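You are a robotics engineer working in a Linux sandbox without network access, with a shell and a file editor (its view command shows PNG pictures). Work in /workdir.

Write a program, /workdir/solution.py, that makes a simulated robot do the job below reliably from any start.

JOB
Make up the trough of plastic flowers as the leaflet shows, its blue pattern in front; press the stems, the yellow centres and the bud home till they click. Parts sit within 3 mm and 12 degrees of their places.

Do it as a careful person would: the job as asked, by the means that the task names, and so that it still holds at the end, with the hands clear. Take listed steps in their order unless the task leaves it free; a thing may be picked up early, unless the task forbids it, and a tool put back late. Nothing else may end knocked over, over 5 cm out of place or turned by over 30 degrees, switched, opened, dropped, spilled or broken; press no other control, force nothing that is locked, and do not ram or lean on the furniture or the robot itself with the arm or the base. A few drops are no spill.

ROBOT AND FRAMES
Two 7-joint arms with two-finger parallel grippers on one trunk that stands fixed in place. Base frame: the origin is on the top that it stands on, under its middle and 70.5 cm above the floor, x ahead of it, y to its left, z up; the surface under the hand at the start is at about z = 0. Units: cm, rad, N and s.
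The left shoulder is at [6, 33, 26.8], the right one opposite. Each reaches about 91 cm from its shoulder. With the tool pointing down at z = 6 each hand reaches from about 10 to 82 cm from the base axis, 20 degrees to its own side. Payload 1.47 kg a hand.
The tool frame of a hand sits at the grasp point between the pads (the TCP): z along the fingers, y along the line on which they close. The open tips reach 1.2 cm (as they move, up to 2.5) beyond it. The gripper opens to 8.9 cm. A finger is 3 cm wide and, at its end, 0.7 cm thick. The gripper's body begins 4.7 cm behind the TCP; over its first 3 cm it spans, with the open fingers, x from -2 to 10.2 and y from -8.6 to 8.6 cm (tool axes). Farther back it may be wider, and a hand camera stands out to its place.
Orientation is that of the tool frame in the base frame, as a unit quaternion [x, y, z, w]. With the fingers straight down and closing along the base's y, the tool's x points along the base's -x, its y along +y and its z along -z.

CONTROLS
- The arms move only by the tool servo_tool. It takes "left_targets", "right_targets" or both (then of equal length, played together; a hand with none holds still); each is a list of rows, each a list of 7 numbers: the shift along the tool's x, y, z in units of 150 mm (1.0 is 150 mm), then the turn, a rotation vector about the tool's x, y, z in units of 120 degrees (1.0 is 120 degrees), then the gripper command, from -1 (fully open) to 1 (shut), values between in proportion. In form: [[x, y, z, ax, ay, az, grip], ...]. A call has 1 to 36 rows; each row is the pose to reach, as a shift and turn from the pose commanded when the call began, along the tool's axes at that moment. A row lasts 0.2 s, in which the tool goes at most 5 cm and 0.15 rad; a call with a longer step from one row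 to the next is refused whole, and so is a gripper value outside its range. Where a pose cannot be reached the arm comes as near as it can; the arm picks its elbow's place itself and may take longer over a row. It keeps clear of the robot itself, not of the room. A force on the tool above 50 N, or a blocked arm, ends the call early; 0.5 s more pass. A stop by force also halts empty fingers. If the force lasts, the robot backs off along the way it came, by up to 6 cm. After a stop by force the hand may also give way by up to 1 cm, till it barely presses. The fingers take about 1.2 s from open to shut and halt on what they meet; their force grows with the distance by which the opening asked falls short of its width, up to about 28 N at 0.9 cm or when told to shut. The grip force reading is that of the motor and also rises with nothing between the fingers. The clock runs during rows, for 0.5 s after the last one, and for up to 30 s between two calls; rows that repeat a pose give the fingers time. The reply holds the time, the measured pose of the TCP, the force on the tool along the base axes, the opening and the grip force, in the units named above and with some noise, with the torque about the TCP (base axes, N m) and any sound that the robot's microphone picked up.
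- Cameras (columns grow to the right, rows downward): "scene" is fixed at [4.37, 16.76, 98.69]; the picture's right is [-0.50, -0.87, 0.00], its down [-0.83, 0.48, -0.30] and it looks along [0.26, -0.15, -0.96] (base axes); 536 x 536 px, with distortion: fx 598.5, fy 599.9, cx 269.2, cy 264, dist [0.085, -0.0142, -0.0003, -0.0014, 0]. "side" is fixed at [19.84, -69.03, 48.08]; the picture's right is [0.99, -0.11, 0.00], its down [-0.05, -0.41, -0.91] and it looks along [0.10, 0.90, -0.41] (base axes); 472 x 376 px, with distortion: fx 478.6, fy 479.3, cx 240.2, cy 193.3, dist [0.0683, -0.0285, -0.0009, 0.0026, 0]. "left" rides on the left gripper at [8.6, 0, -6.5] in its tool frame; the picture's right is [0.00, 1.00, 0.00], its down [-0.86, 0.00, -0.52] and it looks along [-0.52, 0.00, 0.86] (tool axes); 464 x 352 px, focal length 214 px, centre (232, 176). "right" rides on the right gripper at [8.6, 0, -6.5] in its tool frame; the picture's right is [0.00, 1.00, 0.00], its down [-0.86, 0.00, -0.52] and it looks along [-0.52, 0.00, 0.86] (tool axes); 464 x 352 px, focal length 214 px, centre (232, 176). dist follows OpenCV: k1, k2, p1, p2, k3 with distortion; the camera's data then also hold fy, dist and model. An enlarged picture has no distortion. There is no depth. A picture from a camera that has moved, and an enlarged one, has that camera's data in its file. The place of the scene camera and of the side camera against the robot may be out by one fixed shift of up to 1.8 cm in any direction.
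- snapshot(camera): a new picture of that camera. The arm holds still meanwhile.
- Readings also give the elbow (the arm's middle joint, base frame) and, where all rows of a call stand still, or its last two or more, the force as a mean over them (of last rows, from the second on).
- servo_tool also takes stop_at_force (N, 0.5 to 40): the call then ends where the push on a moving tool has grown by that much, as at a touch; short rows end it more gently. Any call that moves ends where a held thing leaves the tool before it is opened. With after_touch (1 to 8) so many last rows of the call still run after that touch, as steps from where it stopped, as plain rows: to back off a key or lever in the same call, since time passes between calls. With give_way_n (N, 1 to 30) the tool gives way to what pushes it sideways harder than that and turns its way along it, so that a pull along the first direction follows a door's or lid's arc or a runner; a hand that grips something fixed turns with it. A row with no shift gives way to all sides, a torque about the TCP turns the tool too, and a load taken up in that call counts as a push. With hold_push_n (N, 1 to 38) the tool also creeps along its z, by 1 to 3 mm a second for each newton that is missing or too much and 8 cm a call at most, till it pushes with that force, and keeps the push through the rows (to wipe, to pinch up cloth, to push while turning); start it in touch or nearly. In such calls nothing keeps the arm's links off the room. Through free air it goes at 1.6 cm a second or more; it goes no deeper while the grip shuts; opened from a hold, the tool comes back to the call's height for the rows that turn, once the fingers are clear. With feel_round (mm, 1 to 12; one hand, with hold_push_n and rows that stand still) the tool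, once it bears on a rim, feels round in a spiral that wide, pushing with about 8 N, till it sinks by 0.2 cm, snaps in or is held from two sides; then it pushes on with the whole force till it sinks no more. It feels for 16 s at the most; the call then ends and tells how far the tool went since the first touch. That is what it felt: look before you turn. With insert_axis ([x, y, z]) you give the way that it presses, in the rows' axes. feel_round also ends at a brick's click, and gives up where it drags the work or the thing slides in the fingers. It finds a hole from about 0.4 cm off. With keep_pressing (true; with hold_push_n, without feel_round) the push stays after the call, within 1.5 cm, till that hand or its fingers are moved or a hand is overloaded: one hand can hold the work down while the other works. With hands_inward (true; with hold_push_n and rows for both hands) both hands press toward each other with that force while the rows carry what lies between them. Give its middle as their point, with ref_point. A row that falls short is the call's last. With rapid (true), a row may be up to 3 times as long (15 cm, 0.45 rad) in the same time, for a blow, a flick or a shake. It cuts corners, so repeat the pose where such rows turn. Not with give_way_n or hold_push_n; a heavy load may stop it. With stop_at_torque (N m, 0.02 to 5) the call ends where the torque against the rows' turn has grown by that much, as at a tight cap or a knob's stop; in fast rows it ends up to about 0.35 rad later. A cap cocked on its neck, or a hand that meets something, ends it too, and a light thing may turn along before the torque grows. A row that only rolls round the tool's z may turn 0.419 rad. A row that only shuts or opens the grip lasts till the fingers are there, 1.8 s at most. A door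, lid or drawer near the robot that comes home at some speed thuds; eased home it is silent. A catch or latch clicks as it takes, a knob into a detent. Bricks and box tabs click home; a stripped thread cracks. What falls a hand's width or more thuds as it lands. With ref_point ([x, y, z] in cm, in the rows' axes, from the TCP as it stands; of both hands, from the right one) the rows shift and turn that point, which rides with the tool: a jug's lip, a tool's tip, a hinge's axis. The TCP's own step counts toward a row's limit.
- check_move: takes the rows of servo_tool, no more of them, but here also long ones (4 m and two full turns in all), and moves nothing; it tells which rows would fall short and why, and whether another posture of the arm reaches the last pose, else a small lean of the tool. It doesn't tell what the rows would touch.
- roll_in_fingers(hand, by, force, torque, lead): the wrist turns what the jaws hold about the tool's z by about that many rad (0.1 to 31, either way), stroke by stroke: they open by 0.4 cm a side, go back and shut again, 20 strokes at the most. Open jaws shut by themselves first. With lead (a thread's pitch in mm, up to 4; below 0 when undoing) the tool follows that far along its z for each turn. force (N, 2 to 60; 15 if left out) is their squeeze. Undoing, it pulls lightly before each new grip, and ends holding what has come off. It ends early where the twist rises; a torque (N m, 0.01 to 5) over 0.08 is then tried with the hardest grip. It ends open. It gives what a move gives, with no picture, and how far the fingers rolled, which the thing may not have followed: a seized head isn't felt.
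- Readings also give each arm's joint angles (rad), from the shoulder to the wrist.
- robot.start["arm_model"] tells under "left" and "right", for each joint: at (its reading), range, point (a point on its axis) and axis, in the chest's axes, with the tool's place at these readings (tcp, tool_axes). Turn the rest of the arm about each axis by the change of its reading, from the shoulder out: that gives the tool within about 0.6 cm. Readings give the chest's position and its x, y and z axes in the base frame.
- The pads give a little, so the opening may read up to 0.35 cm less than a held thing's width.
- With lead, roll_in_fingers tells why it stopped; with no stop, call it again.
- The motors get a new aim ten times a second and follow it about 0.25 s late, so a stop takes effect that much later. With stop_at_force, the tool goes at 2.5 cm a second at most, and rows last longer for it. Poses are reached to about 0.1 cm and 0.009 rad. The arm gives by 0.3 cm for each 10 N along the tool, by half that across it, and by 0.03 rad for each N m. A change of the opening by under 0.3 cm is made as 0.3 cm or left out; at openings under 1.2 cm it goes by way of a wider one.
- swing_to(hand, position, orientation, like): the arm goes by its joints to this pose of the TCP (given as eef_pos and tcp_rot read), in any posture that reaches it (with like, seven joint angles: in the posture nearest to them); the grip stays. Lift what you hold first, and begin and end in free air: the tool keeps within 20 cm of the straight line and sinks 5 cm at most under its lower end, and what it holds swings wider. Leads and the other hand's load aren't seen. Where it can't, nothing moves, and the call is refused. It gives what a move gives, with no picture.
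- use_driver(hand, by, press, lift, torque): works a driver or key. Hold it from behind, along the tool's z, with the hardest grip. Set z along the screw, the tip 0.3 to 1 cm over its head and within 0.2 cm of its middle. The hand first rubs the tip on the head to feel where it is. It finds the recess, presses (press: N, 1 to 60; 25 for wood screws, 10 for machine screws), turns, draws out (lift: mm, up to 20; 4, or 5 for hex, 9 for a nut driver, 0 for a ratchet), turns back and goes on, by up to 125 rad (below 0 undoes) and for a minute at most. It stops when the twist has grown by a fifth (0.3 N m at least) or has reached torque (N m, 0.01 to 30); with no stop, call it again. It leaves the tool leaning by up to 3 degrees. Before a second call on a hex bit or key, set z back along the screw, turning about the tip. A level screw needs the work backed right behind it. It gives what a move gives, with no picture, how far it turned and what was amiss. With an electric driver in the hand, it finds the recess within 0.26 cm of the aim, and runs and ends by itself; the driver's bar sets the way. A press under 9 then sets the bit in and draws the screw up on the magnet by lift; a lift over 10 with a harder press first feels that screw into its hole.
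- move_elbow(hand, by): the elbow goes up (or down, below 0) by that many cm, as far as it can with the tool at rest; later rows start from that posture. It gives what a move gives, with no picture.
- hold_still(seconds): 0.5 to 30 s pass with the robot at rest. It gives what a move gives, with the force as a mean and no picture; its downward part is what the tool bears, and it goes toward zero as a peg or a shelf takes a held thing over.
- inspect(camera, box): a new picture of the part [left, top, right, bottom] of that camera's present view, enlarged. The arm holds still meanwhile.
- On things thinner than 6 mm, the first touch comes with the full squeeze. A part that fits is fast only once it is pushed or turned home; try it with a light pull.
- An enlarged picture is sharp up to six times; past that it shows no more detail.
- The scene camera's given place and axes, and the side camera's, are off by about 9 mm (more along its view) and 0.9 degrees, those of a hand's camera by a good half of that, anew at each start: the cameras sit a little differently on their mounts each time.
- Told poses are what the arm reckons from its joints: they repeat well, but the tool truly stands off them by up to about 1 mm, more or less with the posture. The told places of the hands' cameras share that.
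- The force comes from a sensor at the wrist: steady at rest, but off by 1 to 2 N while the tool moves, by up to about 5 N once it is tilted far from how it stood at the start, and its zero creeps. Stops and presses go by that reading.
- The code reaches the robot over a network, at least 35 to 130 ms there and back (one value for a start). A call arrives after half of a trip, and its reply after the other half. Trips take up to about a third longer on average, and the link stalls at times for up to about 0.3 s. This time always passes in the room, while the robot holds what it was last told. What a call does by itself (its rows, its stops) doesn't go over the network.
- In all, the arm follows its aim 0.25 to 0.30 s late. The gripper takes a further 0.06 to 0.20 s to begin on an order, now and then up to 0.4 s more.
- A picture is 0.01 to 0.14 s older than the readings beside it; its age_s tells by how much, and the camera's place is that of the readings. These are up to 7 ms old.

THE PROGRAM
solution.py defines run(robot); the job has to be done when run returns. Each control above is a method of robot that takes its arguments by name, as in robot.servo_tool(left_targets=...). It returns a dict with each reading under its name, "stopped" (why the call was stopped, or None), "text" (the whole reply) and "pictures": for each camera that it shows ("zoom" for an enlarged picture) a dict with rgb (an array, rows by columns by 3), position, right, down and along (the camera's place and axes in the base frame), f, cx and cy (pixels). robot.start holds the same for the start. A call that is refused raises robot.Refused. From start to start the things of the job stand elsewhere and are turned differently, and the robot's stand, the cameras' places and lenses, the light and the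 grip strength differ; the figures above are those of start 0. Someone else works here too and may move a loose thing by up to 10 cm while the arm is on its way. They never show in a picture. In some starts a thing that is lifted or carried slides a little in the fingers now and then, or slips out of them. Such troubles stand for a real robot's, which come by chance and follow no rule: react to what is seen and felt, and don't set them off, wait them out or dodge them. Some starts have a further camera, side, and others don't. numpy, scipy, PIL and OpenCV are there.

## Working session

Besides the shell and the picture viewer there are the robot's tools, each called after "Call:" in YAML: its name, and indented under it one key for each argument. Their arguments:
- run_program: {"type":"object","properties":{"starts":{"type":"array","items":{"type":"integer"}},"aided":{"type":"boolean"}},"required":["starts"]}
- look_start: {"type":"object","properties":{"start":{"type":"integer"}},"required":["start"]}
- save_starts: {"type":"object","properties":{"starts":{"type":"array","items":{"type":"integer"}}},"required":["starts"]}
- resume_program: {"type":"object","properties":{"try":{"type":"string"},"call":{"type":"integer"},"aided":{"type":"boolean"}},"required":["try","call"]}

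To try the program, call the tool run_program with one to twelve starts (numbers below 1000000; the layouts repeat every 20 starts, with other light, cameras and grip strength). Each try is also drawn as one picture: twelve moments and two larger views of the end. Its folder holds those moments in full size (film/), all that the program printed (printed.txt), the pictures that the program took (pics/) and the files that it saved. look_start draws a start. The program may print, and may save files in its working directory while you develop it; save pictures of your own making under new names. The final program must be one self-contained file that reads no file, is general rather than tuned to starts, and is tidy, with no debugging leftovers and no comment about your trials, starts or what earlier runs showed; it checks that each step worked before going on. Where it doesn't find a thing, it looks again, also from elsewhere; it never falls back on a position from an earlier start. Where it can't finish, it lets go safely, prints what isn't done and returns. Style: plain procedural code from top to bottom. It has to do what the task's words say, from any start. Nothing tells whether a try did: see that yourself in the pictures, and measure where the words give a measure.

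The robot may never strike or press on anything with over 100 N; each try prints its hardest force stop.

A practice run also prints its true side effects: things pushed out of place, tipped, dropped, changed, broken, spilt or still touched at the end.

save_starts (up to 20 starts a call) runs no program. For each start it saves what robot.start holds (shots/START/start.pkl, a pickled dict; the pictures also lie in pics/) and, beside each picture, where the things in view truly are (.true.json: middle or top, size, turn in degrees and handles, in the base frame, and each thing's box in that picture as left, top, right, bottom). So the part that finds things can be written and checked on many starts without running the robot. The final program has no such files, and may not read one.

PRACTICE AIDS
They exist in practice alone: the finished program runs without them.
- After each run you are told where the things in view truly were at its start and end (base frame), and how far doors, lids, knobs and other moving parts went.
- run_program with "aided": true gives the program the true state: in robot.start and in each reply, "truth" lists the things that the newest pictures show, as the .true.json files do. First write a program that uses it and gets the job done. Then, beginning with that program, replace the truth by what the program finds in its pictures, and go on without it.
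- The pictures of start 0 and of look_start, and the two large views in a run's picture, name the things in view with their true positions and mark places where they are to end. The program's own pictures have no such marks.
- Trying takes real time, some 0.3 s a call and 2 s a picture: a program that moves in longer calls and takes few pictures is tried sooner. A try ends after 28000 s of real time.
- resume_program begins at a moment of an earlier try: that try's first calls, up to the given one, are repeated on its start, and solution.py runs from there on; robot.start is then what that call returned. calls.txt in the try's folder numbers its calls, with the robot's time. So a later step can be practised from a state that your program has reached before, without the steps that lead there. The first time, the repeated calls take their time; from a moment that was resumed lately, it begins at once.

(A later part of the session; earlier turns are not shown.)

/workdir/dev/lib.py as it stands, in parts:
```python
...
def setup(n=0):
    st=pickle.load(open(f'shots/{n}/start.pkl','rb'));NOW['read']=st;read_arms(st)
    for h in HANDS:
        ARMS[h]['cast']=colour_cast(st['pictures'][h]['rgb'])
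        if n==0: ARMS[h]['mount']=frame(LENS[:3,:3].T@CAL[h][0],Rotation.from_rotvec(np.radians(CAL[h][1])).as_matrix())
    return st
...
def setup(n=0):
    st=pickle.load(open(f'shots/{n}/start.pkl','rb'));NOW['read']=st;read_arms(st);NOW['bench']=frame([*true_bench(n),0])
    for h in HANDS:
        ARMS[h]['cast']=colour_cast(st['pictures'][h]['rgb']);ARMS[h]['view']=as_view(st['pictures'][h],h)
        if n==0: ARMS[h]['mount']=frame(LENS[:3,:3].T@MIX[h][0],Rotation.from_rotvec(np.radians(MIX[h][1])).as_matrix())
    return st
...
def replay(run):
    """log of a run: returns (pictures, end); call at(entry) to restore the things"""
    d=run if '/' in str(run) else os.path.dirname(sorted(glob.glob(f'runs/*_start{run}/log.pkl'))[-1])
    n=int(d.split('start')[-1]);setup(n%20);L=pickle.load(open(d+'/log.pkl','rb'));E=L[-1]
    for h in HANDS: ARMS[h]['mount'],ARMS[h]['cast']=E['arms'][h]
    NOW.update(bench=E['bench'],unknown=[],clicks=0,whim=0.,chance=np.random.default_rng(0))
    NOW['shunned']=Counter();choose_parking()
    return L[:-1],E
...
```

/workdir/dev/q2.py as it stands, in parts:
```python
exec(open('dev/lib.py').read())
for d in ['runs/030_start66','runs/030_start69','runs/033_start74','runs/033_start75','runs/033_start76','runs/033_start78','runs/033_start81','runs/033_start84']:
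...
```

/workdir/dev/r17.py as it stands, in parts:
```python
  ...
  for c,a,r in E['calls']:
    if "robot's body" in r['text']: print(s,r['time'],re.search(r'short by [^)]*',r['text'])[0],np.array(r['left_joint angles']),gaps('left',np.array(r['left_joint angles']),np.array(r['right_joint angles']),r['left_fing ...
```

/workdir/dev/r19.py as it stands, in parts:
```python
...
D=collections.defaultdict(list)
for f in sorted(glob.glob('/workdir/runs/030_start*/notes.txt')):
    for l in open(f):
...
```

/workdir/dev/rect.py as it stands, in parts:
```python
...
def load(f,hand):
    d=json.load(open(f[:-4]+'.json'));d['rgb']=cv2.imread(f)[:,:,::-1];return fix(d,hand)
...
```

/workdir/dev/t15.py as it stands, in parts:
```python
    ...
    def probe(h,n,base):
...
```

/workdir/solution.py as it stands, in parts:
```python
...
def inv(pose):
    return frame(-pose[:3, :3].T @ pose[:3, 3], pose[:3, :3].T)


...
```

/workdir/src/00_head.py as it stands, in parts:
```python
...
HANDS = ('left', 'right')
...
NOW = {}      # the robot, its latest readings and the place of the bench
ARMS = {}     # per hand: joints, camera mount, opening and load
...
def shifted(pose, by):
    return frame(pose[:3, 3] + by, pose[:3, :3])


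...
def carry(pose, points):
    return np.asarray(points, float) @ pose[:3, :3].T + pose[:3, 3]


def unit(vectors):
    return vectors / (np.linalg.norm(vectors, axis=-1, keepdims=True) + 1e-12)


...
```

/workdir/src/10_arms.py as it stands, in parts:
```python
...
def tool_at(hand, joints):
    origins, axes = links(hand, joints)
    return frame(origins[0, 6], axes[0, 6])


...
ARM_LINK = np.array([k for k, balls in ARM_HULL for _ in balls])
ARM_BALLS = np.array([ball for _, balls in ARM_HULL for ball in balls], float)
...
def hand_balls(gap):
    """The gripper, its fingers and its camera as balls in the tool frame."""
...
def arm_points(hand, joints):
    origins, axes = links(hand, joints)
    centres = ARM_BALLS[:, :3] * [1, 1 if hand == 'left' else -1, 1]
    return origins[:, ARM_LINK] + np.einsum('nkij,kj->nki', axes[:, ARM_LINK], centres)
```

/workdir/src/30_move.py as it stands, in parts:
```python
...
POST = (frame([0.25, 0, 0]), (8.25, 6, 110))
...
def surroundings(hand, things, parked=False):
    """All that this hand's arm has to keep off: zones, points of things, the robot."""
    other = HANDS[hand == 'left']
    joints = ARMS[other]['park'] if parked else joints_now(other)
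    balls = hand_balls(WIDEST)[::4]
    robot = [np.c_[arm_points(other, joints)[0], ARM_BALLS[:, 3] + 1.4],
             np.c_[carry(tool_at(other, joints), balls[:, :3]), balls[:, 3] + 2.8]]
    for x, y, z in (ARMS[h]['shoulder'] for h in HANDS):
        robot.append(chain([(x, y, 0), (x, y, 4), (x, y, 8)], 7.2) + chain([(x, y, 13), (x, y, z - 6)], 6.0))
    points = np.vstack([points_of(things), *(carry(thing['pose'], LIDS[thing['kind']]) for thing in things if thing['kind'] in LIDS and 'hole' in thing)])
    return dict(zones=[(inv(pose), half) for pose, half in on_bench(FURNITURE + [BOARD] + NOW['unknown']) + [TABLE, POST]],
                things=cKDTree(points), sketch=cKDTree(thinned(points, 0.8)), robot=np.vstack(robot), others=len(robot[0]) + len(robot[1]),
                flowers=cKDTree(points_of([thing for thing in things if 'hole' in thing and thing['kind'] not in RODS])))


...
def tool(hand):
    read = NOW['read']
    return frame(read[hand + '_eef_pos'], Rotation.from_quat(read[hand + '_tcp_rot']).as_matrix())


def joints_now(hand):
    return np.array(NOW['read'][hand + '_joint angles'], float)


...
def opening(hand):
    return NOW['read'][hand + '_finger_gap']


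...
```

```bash
cd /workdir; export OMP_NUM_THREADS=1 OPENBLAS_NUM_THREADS=1; cat > dev/q1.py <<'E'
exec(open('dev/lib.py').read())
import re
def gaps(h,q):
    P=arm_points(h,q)[0];T=tool_at(h,q);hb=hand_balls(round(opening(h),1));H=carry(T,hb[:,:3]);out=[]
    for name,pts,r,lab in(('arm',P[ARM_LINK>=2],ARM_BALLS[ARM_LINK>=2,3],ARM_LINK[ARM_LINK>=2]),('hand',H,hb[:,3],hb[:,:3].round(0))):
        for hh in HANDS:
            s=ARMS[hh]['shoulder'];c=np.c_[pts[:,:2]*0+s[:2],np.clip(pts[:,2],0,s[2]-6)];g=np.linalg.norm(pts-c,axis=1)-r
            if g.min()<13: out.append(f"{name}-{hh[0]}col {g.min():.1f} {lab[g.argmin()]} z{pts[g.argmin(),2]:.0f}")
        g=np.linalg.norm(np.maximum(abs(carry(inv(POST[0]),pts))-POST[1],0),axis=1)-r
        if g.min()<6: out.append(f"{name}-post {g.min():.1f} {lab[g.argmin()]} z{pts[g.argmin(),2]:.0f}")
    return out
for d in sorted(glob.glob('runs/03[03]_start*')):
    ls=[l for l in open(d+'/notes.txt') if "robot's body" in l]
    if not ls: continue
    L,E=replay(d)
    for l in ls:
        t=float(l.split()[0]);h='left' if 'left hand' in l else 'right';short=float(re.search(r'short by (\S+) cm',l)[1])
        NOW['read']=[c for c in E['calls'] if c[2]['time']<=t+.5][-1][2];q=joints_now(h);T=tool(h)
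        if 'CHECK' in l:
            print(d[5:],t,h,'CHECK',short,T[:3,3],'z',T[:3,2],'x',T[:3,0],gaps(h,q))
        else: print(d[5:],t,h,'TEXT',T[:3,3],gaps(h,q))
E
python dev/q1.py | cut -c1-260; ls dev/t*.py; sed -n 1,40p dev/t13.py
```

```text
030_start64 141.0 left TEXT [18.45 30.41 17.64] ['hand-lcol 9.1 [-4.  0. -9.] z27']
030_start64 142.0 left TEXT [18.48 30.42 17.67] ['hand-lcol 9.2 [-4.  0. -9.] z27']
030_start64 143.0 left TEXT [18.48 30.42 17.67] ['hand-lcol 9.2 [-4.  0. -9.] z27']
030_start64 174.0 left TEXT [18.48 30.42 17.67] ['hand-lcol 9.2 [-4.  0. -9.] z27']
030_start64 175.0 left TEXT [18.48 30.42 17.67] ['hand-lcol 9.2 [-4.  0. -9.] z27']
030_start64 176.0 left TEXT [18.48 30.42 17.67] ['hand-lcol 9.2 [-4.  0. -9.] z27']
030_start64 329.0 left TEXT [18.2  30.13 17.08] ['hand-lcol 8.6 [-4.  0. -9.] z26']
030_start64 330.0 left TEXT [18.23 30.12 17.08] ['hand-lcol 8.6 [-4.  0. -9.] z26']
030_start64 330.0 left TEXT [18.23 30.12 17.08] ['hand-lcol 8.6 [-4.  0. -9.] z26']
030_start64 595.0 left TEXT [18.31 30.34 17.5 ] ['hand-lcol 8.9 [-4.  0. -9.] z27']
030_start64 596.0 left TEXT [18.2  30.3  17.47] ['hand-lcol 8.8 [-4.  0. -9.] z27']
030_start64 597.0 left TEXT [18.22 30.3  17.48] ['hand-lcol 8.8 [-4.  0. -9.] z27']
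030_start67 1309.0 right CHECK 2.4 [16.43 23.15  8.74] z [ 0.243  0.093 -0.966] x [-0.898 -0.356 -0.26 ] ['arm-lcol 8.9 5 z24', 'arm-post 2.2 3 z44', 'hand-lcol 7.5 [ 0.  6. -5.] z13']
030_start67 1331.0 right CHECK 2.4 [16.44 23.18  8.82] z [ 0.243  0.102 -0.965] x [0.899 0.349 0.264] ['arm-lcol 8.9 5 z24', 'arm-post 1.6 3 z45', 'hand-lcol 7.5 [-0. -6. -5.] z13']
030_start67 1379.0 left CHECK 2.2 [16.37 23.09  8.86] z [ 0.241  0.099 -0.965] x [-0.896 -0.359 -0.261] ['arm-lcol 9.0 5 z24', 'arm-post 2.2 4 z32', 'hand-lcol 7.5 [ 0.  6. -5.] z13']
030_start67 1403.0 left CHECK 2.4 [16.33 23.22  8.91] z [ 0.243  0.092 -0.966] x [0.9   0.351 0.26 ] ['arm-lcol 8.7 5 z24', 'arm-post 2.8 4 z31', 'hand-lcol 7.3 [-0. -6. -5.] z13']
030_start70 1151.0 left TEXT [17.22 35.27  9.23] ['arm-post 2.1 2 z48', 'hand-lcol 8.6 [-1.  2.  2.] z8']
033_start75 1188.0 right TEXT [16.59 28.7   6.28] ['hand-lcol 8.4 [-1. -2.  2.] z5']
033_start84 175.0 right CHECK 0.6 [22.22 37.18 10.55] z [-0.293  0.203 -0.934] x [-0.767  0.533  0.357] ['arm-post 4.4 2 z40', 'hand-lcol 11.4 [ 9.  0. -7.] z20']
033_start84 186.0 right CHECK 0.4 [22.14 35.69 11.95] z [-0.401  0.276 -0.873] x [-0.726  0.486  0.487] ['arm-post 4.6 2 z43', 'hand-lcol 11.2 [ 9.  0. -7.] z22']
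033_start84 317.0 left TEXT [16.88 35.43  7.31] ['arm-lcol 12.3 5 z22', 'hand-lcol 8.3 [ 1. -4. -4.] z12']
033_start84 1501.0 right CHECK 2.5 [18.99 31.15 11.86] z [-0.125 -0.062 -0.99 ] x [ 0.89   0.433 -0.139] ['arm-lcol 11.8 5 z27', 'arm-post 1.5 2 z43', 'hand-lcol 8.5 [-4.  0. -9.] z21']
033_start87 1649.0 right CHECK 1.9 [17.   23.43  8.11] z [ 0.243  0.094 -0.965] x [-0.905 -0.337 -0.26 ] ['arm-lcol 8.8 5 z23', 'arm-post 1.5 3 z44', 'hand-lcol 7.8 [ 0.  6. -5.] z13']
033_start87 1671.0 right CHECK 1.9 [17.12 23.59  8.17] z [ 0.242  0.087 -0.966] x [0.907 0.332 0.258] ['arm-lcol 8.6 5 z23', 'arm-post 1.9 3 z44', 'hand-lcol 7.7 [  0.  -2. -13.] z21']
033_start87 1684.0 right CHECK 1.7 [16.05 22.03  7.24] z [ 0.247  0.093 -0.965] x [-0.904 -0.337 -0.264] ['arm-lcol 9.4 5 z22', 'arm-post 2.8 4 z31', 'hand-lcol 7.9 [ 0.  6. -5.] z12']
033_start87 2112.0 right CHECK 1.5 [18.54 23.76  6.76] z [ 0.467  0.177 -0.866] x [-0.812 -0.303 -0.499] ['arm-lcol 8.5 5 z20', 'arm-post 2.1 4 z29', 'hand-lcol 7.8 [  0.   2. -13.] z18']
033_start87 2135.0 right CHECK 2.5 [16.33 23.12  9.87] z [ 0.227  0.095 -0.969] x [0.911 0.332 0.246] ['arm-lcol 9.2 5 z25', 'arm-post 1.6 3 z45', 'hand-lcol 7.5 [-0. -6. -5.] z14']
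033_start87 2143.0 right CHECK 1.6 [18.58 23.69  6.8 ] z [ 0.47   0.173 -0.866] x [0.813 0.296 0.501] ['arm-lcol 8.5 5 z20', 'arm-post 1.9 3 z42', 'hand-lcol 7.8 [  0.  -2. -13.] z18']
dev/t1.py
dev/t10.py
dev/t11.py
dev/t12.py
dev/t13.py
dev/t13x.py
dev/t14.py
dev/t15.py
dev/t16.py
dev/t17.py
dev/t2.py
dev/t3.py
dev/t4.py
dev/t5.py
dev/t6.py
dev/t7.py
dev/t8.py
dev/t9.py
dev/tr.py
def run(robot):
    NOW.update(robot=robot, read=robot.start, settled=True, clicks=0, chance=np.random.default_rng(0))
    st=pickle.loads(bytes.fromhex('STATE'));ARMS.update(st);h='left';ARMS[h]['gap']=0
    print(joints_now(h),tool(h)[:3,3])
    def tr(q,tag):
        q=np.array(q);P=tool_at(h,q);q0=joints_now(h)
        try:
            r=_order('swing_to',hand=h,position=P[:3,3].tolist(),orientation=Rotation.from_matrix(P[:3,:3]).as_quat().tolist(),like=q.tolist());print(tag,'ok',P[:3,3],joints_now(h),abs(joints_now(h)-q).max().round(2),r['stopped'],r['time']);return True
        except Trouble as e: print(tag,'no',P[:3,3],str(e)[20:90])
    a=joints_now(h);g=np.array([0.88,-0.42,-0.06,2.03,-0.02,1.54,1.09])
    S=inv(tool(h))@tool_at(h,g)
    r=robot.check_move(left_targets=[[*(S[:3,3]/15),*(Rotation.from_matrix(S[:3,:3]).as_rotvec()/np.radians(120)),1]]);print({k:v for k,v in r.items() if k!='pictures'})
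    for s in (1,.2,.4,.6,.8,.9,1): tr(a+(g-a)*s,s)
```

```bash
cd /workdir; cat dev/t16.py | head -40; echo ------; cat dev/t17.py | head -40
```

```text
import traceback,re
def sw(hand,q):
    P=tool_at(hand,q);r=order('swing_to',hand=hand,position=P[:3,3].tolist(),like=np.array(q).tolist(),orientation=Rotation.from_matrix(P[:3,:3]).as_quat().tolist());return r
def run(robot):
    NOW.update(robot=robot, read=robot.start, settled=True, clicks=0, whim=0., shunned=Counter(), chance=np.random.default_rng(0))
    try:
        start=NOW['read'];read_arms(start)
        for hand in HANDS:
            ARMS[hand]['cast'] = colour_cast(start['pictures'][hand]['rgb']);ARMS[hand]['view'] = as_view(start['pictures'][hand], hand)
        NOW['bench'] = find_bench([as_view(start['pictures']['scene'])] + [ARMS[hand]['view'] for hand in HANDS])
        NOW['unknown'] = [(frame([3, 0, 0]), (18, 27, 10)), (frame([13.5, 0, 0]), (5, 14, 22))]
        choose_parking()
        for hand in HANDS: slide(hand, 8 * UP, pace=2)
        park('left');say('left',joints_now('left'),ARMS['left']['park'],ARMS['right']['signs'])
        h='right'
        for j2 in (-0.4,-0.2,-0.1,-0.05,0.0,0.05,0.1,0.2):
            q=np.array([0.3,j2,0,1.3,0,1.6,-0.5]);sw(h,q);t=NOW['read']['time'];say('base',j2,joints_now(h))
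            for d in (0.3,0.8):
                P=tool_at(h,q);x=q.copy()
                for k in range(int(d/0.05)):
                    n=np.linalg.svd(leverage(h,x)[0])[2][-1];x=led(h,x+0.05*n/n[2],[P])[0]
                try: sw(h,x)
                except Trouble: pass
                say('   want',x,'got',joints_now(h),'elbow shift',np.linalg.norm(links(h,x)[0][0,2]-links(h,q)[0][0,2]).round(1))
                try: sw(h,q)
                except Trouble: pass
        out=[];rng=np.random.default_rng(1)
        for yaw,lean in((180,0),(200,30),(120,0),(60,0),(270,0),(0,-20)):
            P=shifted(downward(yaw,lean),[30,10,34])
            try: go_to(h,[P])
            except Trouble as e: say('skip',e);continue
            P=tool(h);q=joints_now(h)
            for k in range(14):
                goal=np.array([6,33,0])+[rng.uniform(-2,10),rng.uniform(-5,8),rng.uniform(0,35)]
                mid=goal+[rng.uniform(8,20),rng.uniform(-20,0),rng.uniform(0,6)]
                pts=np.vstack([np.linspace(P[:3,3],mid,7)[1:],np.linspace(mid,goal,31)[1:]])
                poses=[frame(p,P[:3,:3]) for p in pts]
                txt=_order('check_move',**rows_for(h,inv(P)@np.array(poses)))['text']
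                out.append(dict(q=led(h,q,poses),left=joints_now('left'),text=txt))
        say(out[0]['text'],out[5]['text']);pickle.dump(out,open('guard.pkl','wb'))
------
import traceback,re
def run(robot):
    NOW.update(robot=robot, read=robot.start, settled=True, clicks=0, whim=0., shunned=Counter(), chance=np.random.default_rng(0))
    R=[]
    try:
        get_ready();park('right');park('left');look('left');order('snapshot',camera='scene');say('parked',joints_now('left'))
        hand='right'
        for yaw in range(0,360,40):
            P=shifted(downward(yaw),[26,18,32])
            try:
                if not go_to(hand,[P],4.5): say(hand,yaw,'no');continue
            except Trouble as e: say(hand,yaw,e);continue
            for z,ang,out in ((2.5,-10,0),(2.5,-10,8),(2.5,-35,8),(2.5,-10,18),(2.5,-35,28)):
                u=np.array([np.cos(np.radians(ang)),np.sin(np.radians(ang)),0]);A=frame(axes=Rotation.from_rotvec(np.radians(out)*np.cross(UP,u)).as_matrix())@downward(yaw)
                ps=[shifted(A,[24,24,z])]+[shifted(A,[6,33,z]+u*d) for d in np.linspace(18,4.4,35)]
                t=order('check_move',**rows_for(hand,inv(tool(hand))@ps))['text']
                R.append((hand,yaw,z,(ang,out),ps,t,joints_now('left'),joints_now('right')))
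        go_to_lookouts('left');say('back',NOW.get('swings'))
    except Exception: say(traceback.format_exc()[-900:])
    pickle.dump(R,open('probe.pkl','wb'));finish()
```

```bash
cd /workdir; export OMP_NUM_THREADS=1 OPENBLAS_NUM_THREADS=1; ls runs/*/probe.pkl runs/*/guard.pkl; cat > dev/q1.py <<'E'
exec(open('dev/lib.py').read())
import re
setup(1)
for f in sorted(glob.glob('runs/*/probe.pkl'))[-1:]:
  for hand,yaw,z,a,ps,t,ql,qr in pickle.load(open(f,'rb')):
    m=re.search(r'row (\d+): ([^;]*); short by (\S+) cm',t)
    if not m: print(yaw,a,'free');continue
    k=int(m[1])-1
    if k<1 or 'body' not in m[2]: print(yaw,a,k,m[2][:40]);continue
    P=shifted(ps[k],unit((ps[k-1]-ps[k])[:3,3])*float(m[3]));hb=hand_balls(4.5);H=carry(P,hb[:,:3])
    g=np.linalg.norm(H[:,:2]-[6,33],axis=1)-hb[:,3]
    print(yaw,a,'tcp d',np.linalg.norm(P[:2,3]-[6,33]).round(1),' '.join(f"z{lo}-{hi}:{g[s].min():.1f}{hb[s][g[s].argmin(),:3].round(0)}" for lo,hi in((-9,3),(3,8),(8,13),(13,30)) for s in [(H[:,2]>=lo)&(H[:,2]<hi)] if s.any()))
E
python dev/q1.py | cut -c1-200
```

```text
runs/029_start42/guard.pkl
runs/031_start1/probe.pkl
runs/032_start0/probe.pkl
0 (-10, 0) 3 the arm would meet the other arm
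0 (-10, 8) 13 the arm would meet the other arm
0 (-35, 8) 12 the arm would meet the other arm
0 (-10, 18) 20 the arm would meet the other arm
0 (-35, 28) tcp d 10.9 z-9-3:7.6[-1. -3.  2.] z3-8:8.2[-1. -3.  1.] z8-13:9.7[-0. -6. -5.] z13-30:11.1[ -4.   0. -11.]
40 (-10, 0) 3 the arm would meet the other arm
40 (-10, 8) 11 the arm would meet the other arm
40 (-35, 8) 11 the arm would meet the other arm
40 (-10, 18) tcp d 11.4 z-9-3:7.9[-1. -3.  2.] z3-8:7.6[-1. -5. -4.] z8-13:8.0[-0. -6. -5.] z13-30:10.4[  0.  -2. -13.]
40 (-35, 28) tcp d 11.7 z-9-3:7.9[-1. -3.  2.] z3-8:8.1[-1. -4. -3.] z8-13:7.7[-1. -5. -4.] z13-30:12.5[  0.  -2. -13.]
80 (-10, 0) 5 the arm would meet the other arm
80 (-10, 8) tcp d 14.7 z-9-3:10.9[ 0. -3.  1.] z3-8:8.4[-0. -6. -5.] z8-13:10.2[-1. -3. -7.] z13-30:11.0[  0.  -2. -13.]
80 (-35, 8) 12 the arm would meet the other arm
80 (-10, 18) tcp d 13.5 z-9-3:9.7[ 0. -3.  1.] z3-8:8.5[ 1. -5. -4.] z8-13:8.2[-0. -6. -5.] z13-30:12.1[  0.  -2. -13.]
80 (-35, 28) tcp d 11.5 z-9-3:7.7[ 1. -3.  2.] z3-8:8.1[ 1. -4. -3.] z8-13:7.8[ 1. -5. -4.] z13-30:12.4[  0.  -2. -13.]
120 (-10, 0) 0 the arm would meet the other arm
120 (-10, 8) 13 the arm would meet the other arm
120 (-35, 8) tcp d 15.4 z-9-3:12.8[ 1. -3.  2.] z3-8:12.6[ 1. -5. -4.] z8-13:6.9[ 9.  0. -7.] z13-30:10.2[  6.   0. -10.]
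120 (-10, 18) tcp d 11.6 z-9-3:8.1[ 1. -3.  2.] z3-8:7.8[ 1. -5. -4.] z8-13:8.1[ 0. -6. -5.] z13-30:10.5[  6.   0. -10.]
120 (-35, 28) tcp d 11.6 z-9-3:8.6[ 1. -3.  2.] z3-8:9.4[ 1. -3.  0.] z8-13:6.3[ 9.  0. -7.] z13-30:10.3[  6.   0. -10.]
160 (-10, 0) 0 the arm would meet the other arm
160 (-10, 8) 0 the arm would meet the other arm
160 (-35, 8) 0 the arm would meet the other arm
160 (-10, 18) 0 the arm would meet the other arm
160 (-35, 28) tcp d 11.9 z-9-3:9.3[1. 3. 2.] z3-8:10.1[1. 3. 0.] z8-13:5.6[ 9.  0. -7.] z13-30:10.1[  6.   0. -10.]
200 (-10, 0) 5 the arm would meet the other arm
200 (-10, 8) 12 the arm would meet the other arm
200 (-35, 8) 12 the arm would meet the other arm
200 (-10, 18) tcp d 12.1 z-9-3:9.1[1. 3. 2.] z3-8:9.7[ 1.  3. -0.] z8-13:5.9[ 9.  0. -7.] z13-30:9.2[  6.   0. -10.]
200 (-35, 28) tcp d 11.6 z-9-3:7.9[1. 3. 2.] z3-8:8.4[ 1.  5. -4.] z8-13:8.7[ 0.  6. -5.] z13-30:12.6[  0.   2. -13.]
240 (-10, 0) 4 the arm would meet the other arm
240 (-10, 8) tcp d 14.5 z-9-3:11.0[0. 3. 1.] z3-8:8.6[ 0.  6. -5.] z8-13:10.0[ 1.  3. -7.] z13-30:10.9[  0.   2. -13.]
240 (-35, 8) 11 the arm would meet the other arm
240 (-10, 18) tcp d 13.3 z-9-3:9.6[1. 3. 2.] z3-8:8.5[ 1.  5. -4.] z8-13:8.4[ 0.  6. -5.] z13-30:12.0[  0.   2. -13.]
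240 (-35, 28) tcp d 11.8 z-9-3:8.0[0. 3. 1.] z3-8:8.1[-1.  4. -3.] z8-13:7.6[-0.  6. -5.] z13-30:12.6[  0.   2. -13.]
280 (-10, 0) 3 the arm would meet the other arm
280 (-10, 8) 10 the arm would meet the other arm
280 (-35, 8) 12 the arm would meet the other arm
280 (-10, 18) tcp d 13.1 z-9-3:9.4[-1.  3.  2.] z3-8:8.3[-1.  5. -4.] z8-13:8.2[-0.  6. -5.] z13-30:11.8[  0.   2. -13.]
280 (-35, 28) tcp d 10.9 z-9-3:7.3[-1.  3.  2.] z3-8:8.0[-1.  3.  1.] z8-13:8.9[-0.  6. -5.] z13-30:11.6[ -4.   0. -11.]
320 (-10, 0) 4 the arm would meet the other arm
320 (-10, 8) 12 the arm would meet the other arm
320 (-35, 8) 12 the arm would meet the other arm
320 (-10, 18) 19 the arm would meet the other arm
320 (-35, 28) tcp d 9.0 z-9-3:6.9[-1.  3.  2.] z3-8:7.8[-1.  3. -0.] z8-13:7.2[-4.  0. -9.] z13-30:8.3[ -4.   0. -11.]
```

```bash
cd /workdir && wc -l src/* && cat src/00_head.py src/10_arms.py
```

```text
    94 src/00_head.py
   162 src/10_arms.py
    74 src/20_mesh.py
    56 src/25_shapes.py
   357 src/30_move.py
   273 src/40_see.py
   176 src/50_survey.py
   176 src/55_find.py
    54 src/58_places.py
   264 src/60_plan.py
   378 src/70_handle.py
   272 src/80_job.py
  2336 total
"""Make up the trough of plastic flowers as the leaflet shows.

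Units are cm, N and degrees (joint angles in rad). A pose is a 4 x 4 matrix.
The file runs from the bottom layer up: poses, the arms, the shapes of the
parts, clearance and moves, seeing, handling, and last the job itself.
"""
from collections import Counter
from contextlib import suppress
from functools import cache, lru_cache
from itertools import combinations, product

import cv2
import numpy as np
from numpy.linalg import inv
from scipy import ndimage
from scipy.optimize import least_squares, linear_sum_assignment
from scipy.spatial import cKDTree
from scipy.spatial.distance import cdist
from scipy.spatial.transform import Rotation

HANDS = ('left', 'right')
UP = np.array([0., 0., 1.])
NOW = {}      # the robot, its latest readings and the place of the bench
ARMS = {}     # per hand: joints, camera mount, opening and load
THINGS = []   # what has been found: dicts with kind, colour and pose


class Trouble(Exception):
    """A step did not work out; the caller may try it anew."""


class Lost(Trouble):
    """A part has got away, and may have brushed others as it fell."""


SETBACKS = (Trouble, ValueError, IndexError, cv2.error)   # the last three come of pictures that show too little


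# ---------------------------------------------------------------- poses

def frame(place=(0, 0, 0), axes=np.eye(3)):
    pose = np.eye(4)
    pose[:3, :3], pose[:3, 3] = axes, place
    return pose


def turned(axis, degrees):
    return frame(axes=Rotation.from_euler(axis, degrees, degrees=True).as_matrix())


def shifted(pose, by):
    return frame(pose[:3, 3] + by, pose[:3, :3])


def nudged(pose, change):
    return pose @ frame(change[:3], Rotation.from_rotvec(change[3:]).as_matrix())


def carry(pose, points):
    return np.asarray(points, float) @ pose[:3, :3].T + pose[:3, 3]


def unit(vectors):
    return vectors / (np.linalg.norm(vectors, axis=-1, keepdims=True) + 1e-12)


def apart(a, b):
    """Distance and angle between two poses."""
    step = inv(a) @ b
    return np.linalg.norm(step[:3, 3]), np.degrees(Rotation.from_matrix(step[:3, :3]).magnitude())


def straight(a, b, pace):
    """Poses on the straight way from a to b, at most pace cm, or five times as many degrees, apart."""
    turn, count = Rotation.from_matrix((inv(a) @ b)[:3, :3]).as_rotvec(), int(np.dot(apart(a, b), [1, 0.2]) / pace) + 1
    return [shifted(nudged(a, np.r_[0, 0, 0, turn * share]), (b - a)[:3, 3] * share) for share in np.linspace(0, 1, count + 1)[1:]]


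def tilt(pose):
    return np.degrees(np.arccos(np.clip(pose[2, 2], -1, 1)))


def heading(pose):
    return np.degrees(np.arctan2(pose[1, 0] - pose[0, 1], pose[0, 0] + pose[1, 1]))


def wrapped(degrees, period=360.):
    return (degrees + period / 2) % period - period / 2


def downward(yaw, lean=0., roll=0.):
    """Tool pointing down with its camera toward yaw; lean raises the camera."""
    return turned('z', yaw) @ turned('x', 180) @ turned('y', lean) @ turned('x', roll)


# ---------------------------------------------------------------- the arms

UPPER_ARM = np.array([5.25, 0, 29.3])
FOREARM = np.array([-7.75, 0, 34.25])
WRIST = np.array([-7.6, 0, 24.68])
HINGES = (2, 1, 2, 1, 2, 1, 2)
WIDEST = 8.9
# Within these joint angles the elbow is up and the wrist is not flipped.
NATURAL = np.array([[-2.3, 2.3], [-1.5, 1.8], [-1.2, 1.2], [0.5, 3.1], [-1.7, 1.7], [-0.3, 2.9], [-3.0, 3.0]])


def about_z(angle):
    c, s, o = np.cos(angle), np.sin(angle), np.zeros(len(angle))
    return np.stack([c, -s, o, s, c, o, o, o, o + 1], -1).reshape(-1, 3, 3)


def about_y(angle):
    c, s, o = np.cos(angle), np.sin(angle), np.zeros(len(angle))
    return np.stack([c, o, s, o, o + 1, o, -s, o, c], -1).reshape(-1, 3, 3)


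def read_arms(start):
    for hand in HANDS:
        model = start['arm_model'][hand]
        back, signs = np.eye(3), []
        for axis, at, k in zip(model['axis'], model['at'], HINGES):
            signs.append(np.sign((back @ axis)[k]))
            back = back @ Rotation.from_rotvec(-at * unit(np.array(axis))).as_matrix()
        ARMS[hand] = dict(
            signs=np.array(signs), range=np.array(model['range']),
            shoulder=np.array(model['point'][0]) + start['chest position'],
            roll=np.radians(heading(back @ np.array(model['tool_axes']).T)),
            gap=start[hand + '_finger_gap'], load=None, mount=np.eye(4))


def links(hand, joints):
    """Origins and axes of the seven links, for each row of joint angles."""
    arm = ARMS[hand]
    t = np.atleast_2d(joints) * arm['signs']
    axes = [about_z(t[:, 0])]
    for k in range(1, 6):
        axes.append(axes[-1] @ (about_y if k % 2 else about_z)(t[:, k]))
    axes.append(axes[-1] @ about_z(t[:, 6] + arm['roll']))
    shoulder = np.tile(arm['shoulder'], (len(t), 1))
    elbow = shoulder + axes[2] @ UPPER_ARM
    wrist = elbow + axes[3] @ FOREARM
    origins = [shoulder, shoulder, elbow, elbow, wrist, wrist, wrist + axes[5] @ WRIST]
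    return np.stack(origins, 1), np.stack(axes, 1)


def tool_at(hand, joints):
    origins, axes = links(hand, joints)
    return frame(origins[0, 6], axes[0, 6])


def spare(joints, limits):
    """How far each joint is from the nearer of its limits."""
    return np.minimum(joints - limits[:, 0], limits[:, 1] - joints)


def postures(hand, pose, count=240):
    """Joint angles that give this tool pose, sampled along the last joint."""
    arm = ARMS[hand]
    t7 = np.linspace(-3.0, 3.0, count)
    sixth = pose[:3, :3] @ about_z(-t7 - arm['roll'])
    line = pose[:3, 3] - sixth @ WRIST - arm['shoulder']
    span = np.linalg.norm(line, axis=1)
    a, b = np.linalg.norm(UPPER_ARM), np.linalg.norm(FOREARM)
    bend = (span ** 2 - a ** 2 - b ** 2) / (2 * a * b)
    t4 = np.arctan2(*UPPER_ARM[::2]) - np.arctan2(*FOREARM[::2]) + np.arccos(np.clip(bend, -1, 1))
    chord = UPPER_ARM + about_y(t4) @ FOREARM
    slant = np.arctan2(chord[:, 0], chord[:, 2])
    aim = about_z(np.arctan2(line[:, 1], line[:, 0])) @ about_y(np.arccos(line[:, 2] / span))
    y = np.einsum('nji,nj->ni', aim, sixth[:, :, 1])
    swivel = -np.cos(t4 - slant) * y[:, 2] / (np.sin(t4 - slant) * np.hypot(y[:, 0], y[:, 1]) + 1e-12)
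    found = []
    for side in (1, -1):
        psi = np.arctan2(y[:, 1], y[:, 0]) + side * np.arccos(np.clip(swivel, -1, 1))
        third = aim @ about_z(psi) @ about_y(-slant)
        rest = np.swapaxes(third @ about_y(t4), 1, 2) @ sixth
        t5, t6 = np.arctan2(-rest[:, 0, 1], rest[:, 1, 1]), np.arctan2(-rest[:, 2, 0], rest[:, 2, 2])
        for s in (1, -1):
            t1 = np.arctan2(s * third[:, 1, 2], s * third[:, 0, 2])
            t2 = s * np.arccos(np.clip(third[:, 2, 2], -1, 1))
            t3 = np.arctan2(s * third[:, 2, 1], -s * third[:, 2, 0])
            joints = np.stack([t1, t2, t3, t4, t5, t6, t7], 1) * arm['signs']
            found.append(joints[(spare(joints, arm['range']) > 0.12).all(1) & (abs(bend) < 0.985) & (abs(swivel) < 1)])
    return np.concatenate(found)


def leverage(origins, axes):
    """How the tool shifts (in units of 30 cm) and turns as each joint turns."""
    hinges = axes[:, range(7), :, HINGES].transpose(1, 0, 2)
    return np.concatenate([np.cross(hinges, origins[:, 6:] - origins) / 30, hinges], 2).transpose(0, 2, 1)


def agility(hand, joints):
    """About 0.3 in a handy posture; near 0 where the tool can hardly move in some direction."""
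    return np.linalg.svd(leverage(*links(hand, joints)), compute_uv=False)[:, -1]


def led(hand, joints, poses):
    """The postures that the arm takes up, from each of these, as its tool is led through poses close together.

    It turns its joints as little as it can.
    """
    joints, found = np.atleast_2d(joints), []
    for pose in poses:
        for _ in range(2):
            origins, axes = links(hand, joints)
            miss = np.c_[(pose[:3, 3] - origins[:, 6]) / 30, np.cross(axes[:, 6], pose[:3, :3], axisa=1, axisb=0).sum(1) / 2]
            lever = leverage(origins, axes)
            pull = np.linalg.solve(lever @ lever.transpose(0, 2, 1) + 1e-4 * np.eye(6), miss[..., None])
            joints = joints + (lever * pull).sum(1) * ARMS[hand]['signs']
        found.append(joints)
    return np.array(found)


def tip_reach(gap):
    """How far the finger tips stand beyond the tool point at this opening."""
    return np.sqrt(5.5 ** 2 - (gap / 2 - 0.9) ** 2) - 3.0


def chain(points, radius):
    """Balls (x, y, z, r) along a broken line."""
    balls = [[*points[0], radius]]
        count = int(np.ceil(np.linalg.norm(np.subtract(b, a)) / radius))
        balls += [[*p, radius] for p in np.linspace(a, b, count + 1)[1:]]
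    return balls


ARM_HULL = [
    (1, chain([(0, 0, 0), (0, -8, 0), (0, -8, 9), (0, 0, 13), (0, 0, 20)], 5.5)),
    (2, chain([(-5.25, 0, -9), (-3, -5, -4), (0, -6, 0)], 5.5)),
    (3, chain([(0, 6, 0), (-7.75, 3, 3), (-7.75, 0, 16)], 6.0)),
    (4, chain([(0, 0, -18), (0, 8, -9), (0, 8, 0), (0, -2, 0)], 4.8)),
    (5, chain([(0, 0, 0), (-7.6, 0, 0)], 5.3) + chain([(-7.6, 0, 4), (-7.6, 0, 9)], 4.6))]
ARM_LINK = np.array([k for k, balls in ARM_HULL for _ in balls])
ARM_BALLS = np.array([ball for _, balls in ARM_HULL for ball in balls], float)


@lru_cache(maxsize=200)
def hand_balls(gap):
    """The gripper, its fingers and its camera as balls in the tool frame."""
    tip, y = tip_reach(gap), gap / 2
    half = chain([(x, y + 0.35, tip - z) for x, z in ((-1.15, 3.7), (-1.15, 0.36), (1.15, 0.36), (1.15, 3.7))], 0.36)
    half += chain([(0, y + 0.7, tip - 1.3), (0, y + 0.7, tip - 3.7)], 0.7)
    for x in (-0.6, 0.6):
        half += chain([(x, y + 1.3, tip - 4.9), (x, y + 2.8, tip - 6.0), (x / 3, 4.1 + 0.36 * gap, tip - 7.0)], 1.3)
        half += [[x, 1.1, -6.7, 2.2], [x, 3.3, -6.7, 2.2]]
    half += [[0, 0.7, -9.5, 3.4], [0, 2.2, -9.5, 3.4], [0, 1.5, -13, 4.0]]
    middle = [[-4.2, 0, -9, 2.3], [-4.2, 0, -11.3, 2.3], [8.9, 0, -7.0, 2.3], [6.2, 0, -10.2, 1.4]]
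    return np.vstack([half, np.array(half) * [1, -1, 1, 1], middle])


def arm_points(hand, joints):
    origins, axes = links(hand, joints)
    centres = ARM_BALLS[:, :3] * [1, 1 if hand == 'left' else -1, 1]
    return origins[:, ARM_LINK] + np.einsum('nkij,kj->nki', axes[:, ARM_LINK], centres)
```

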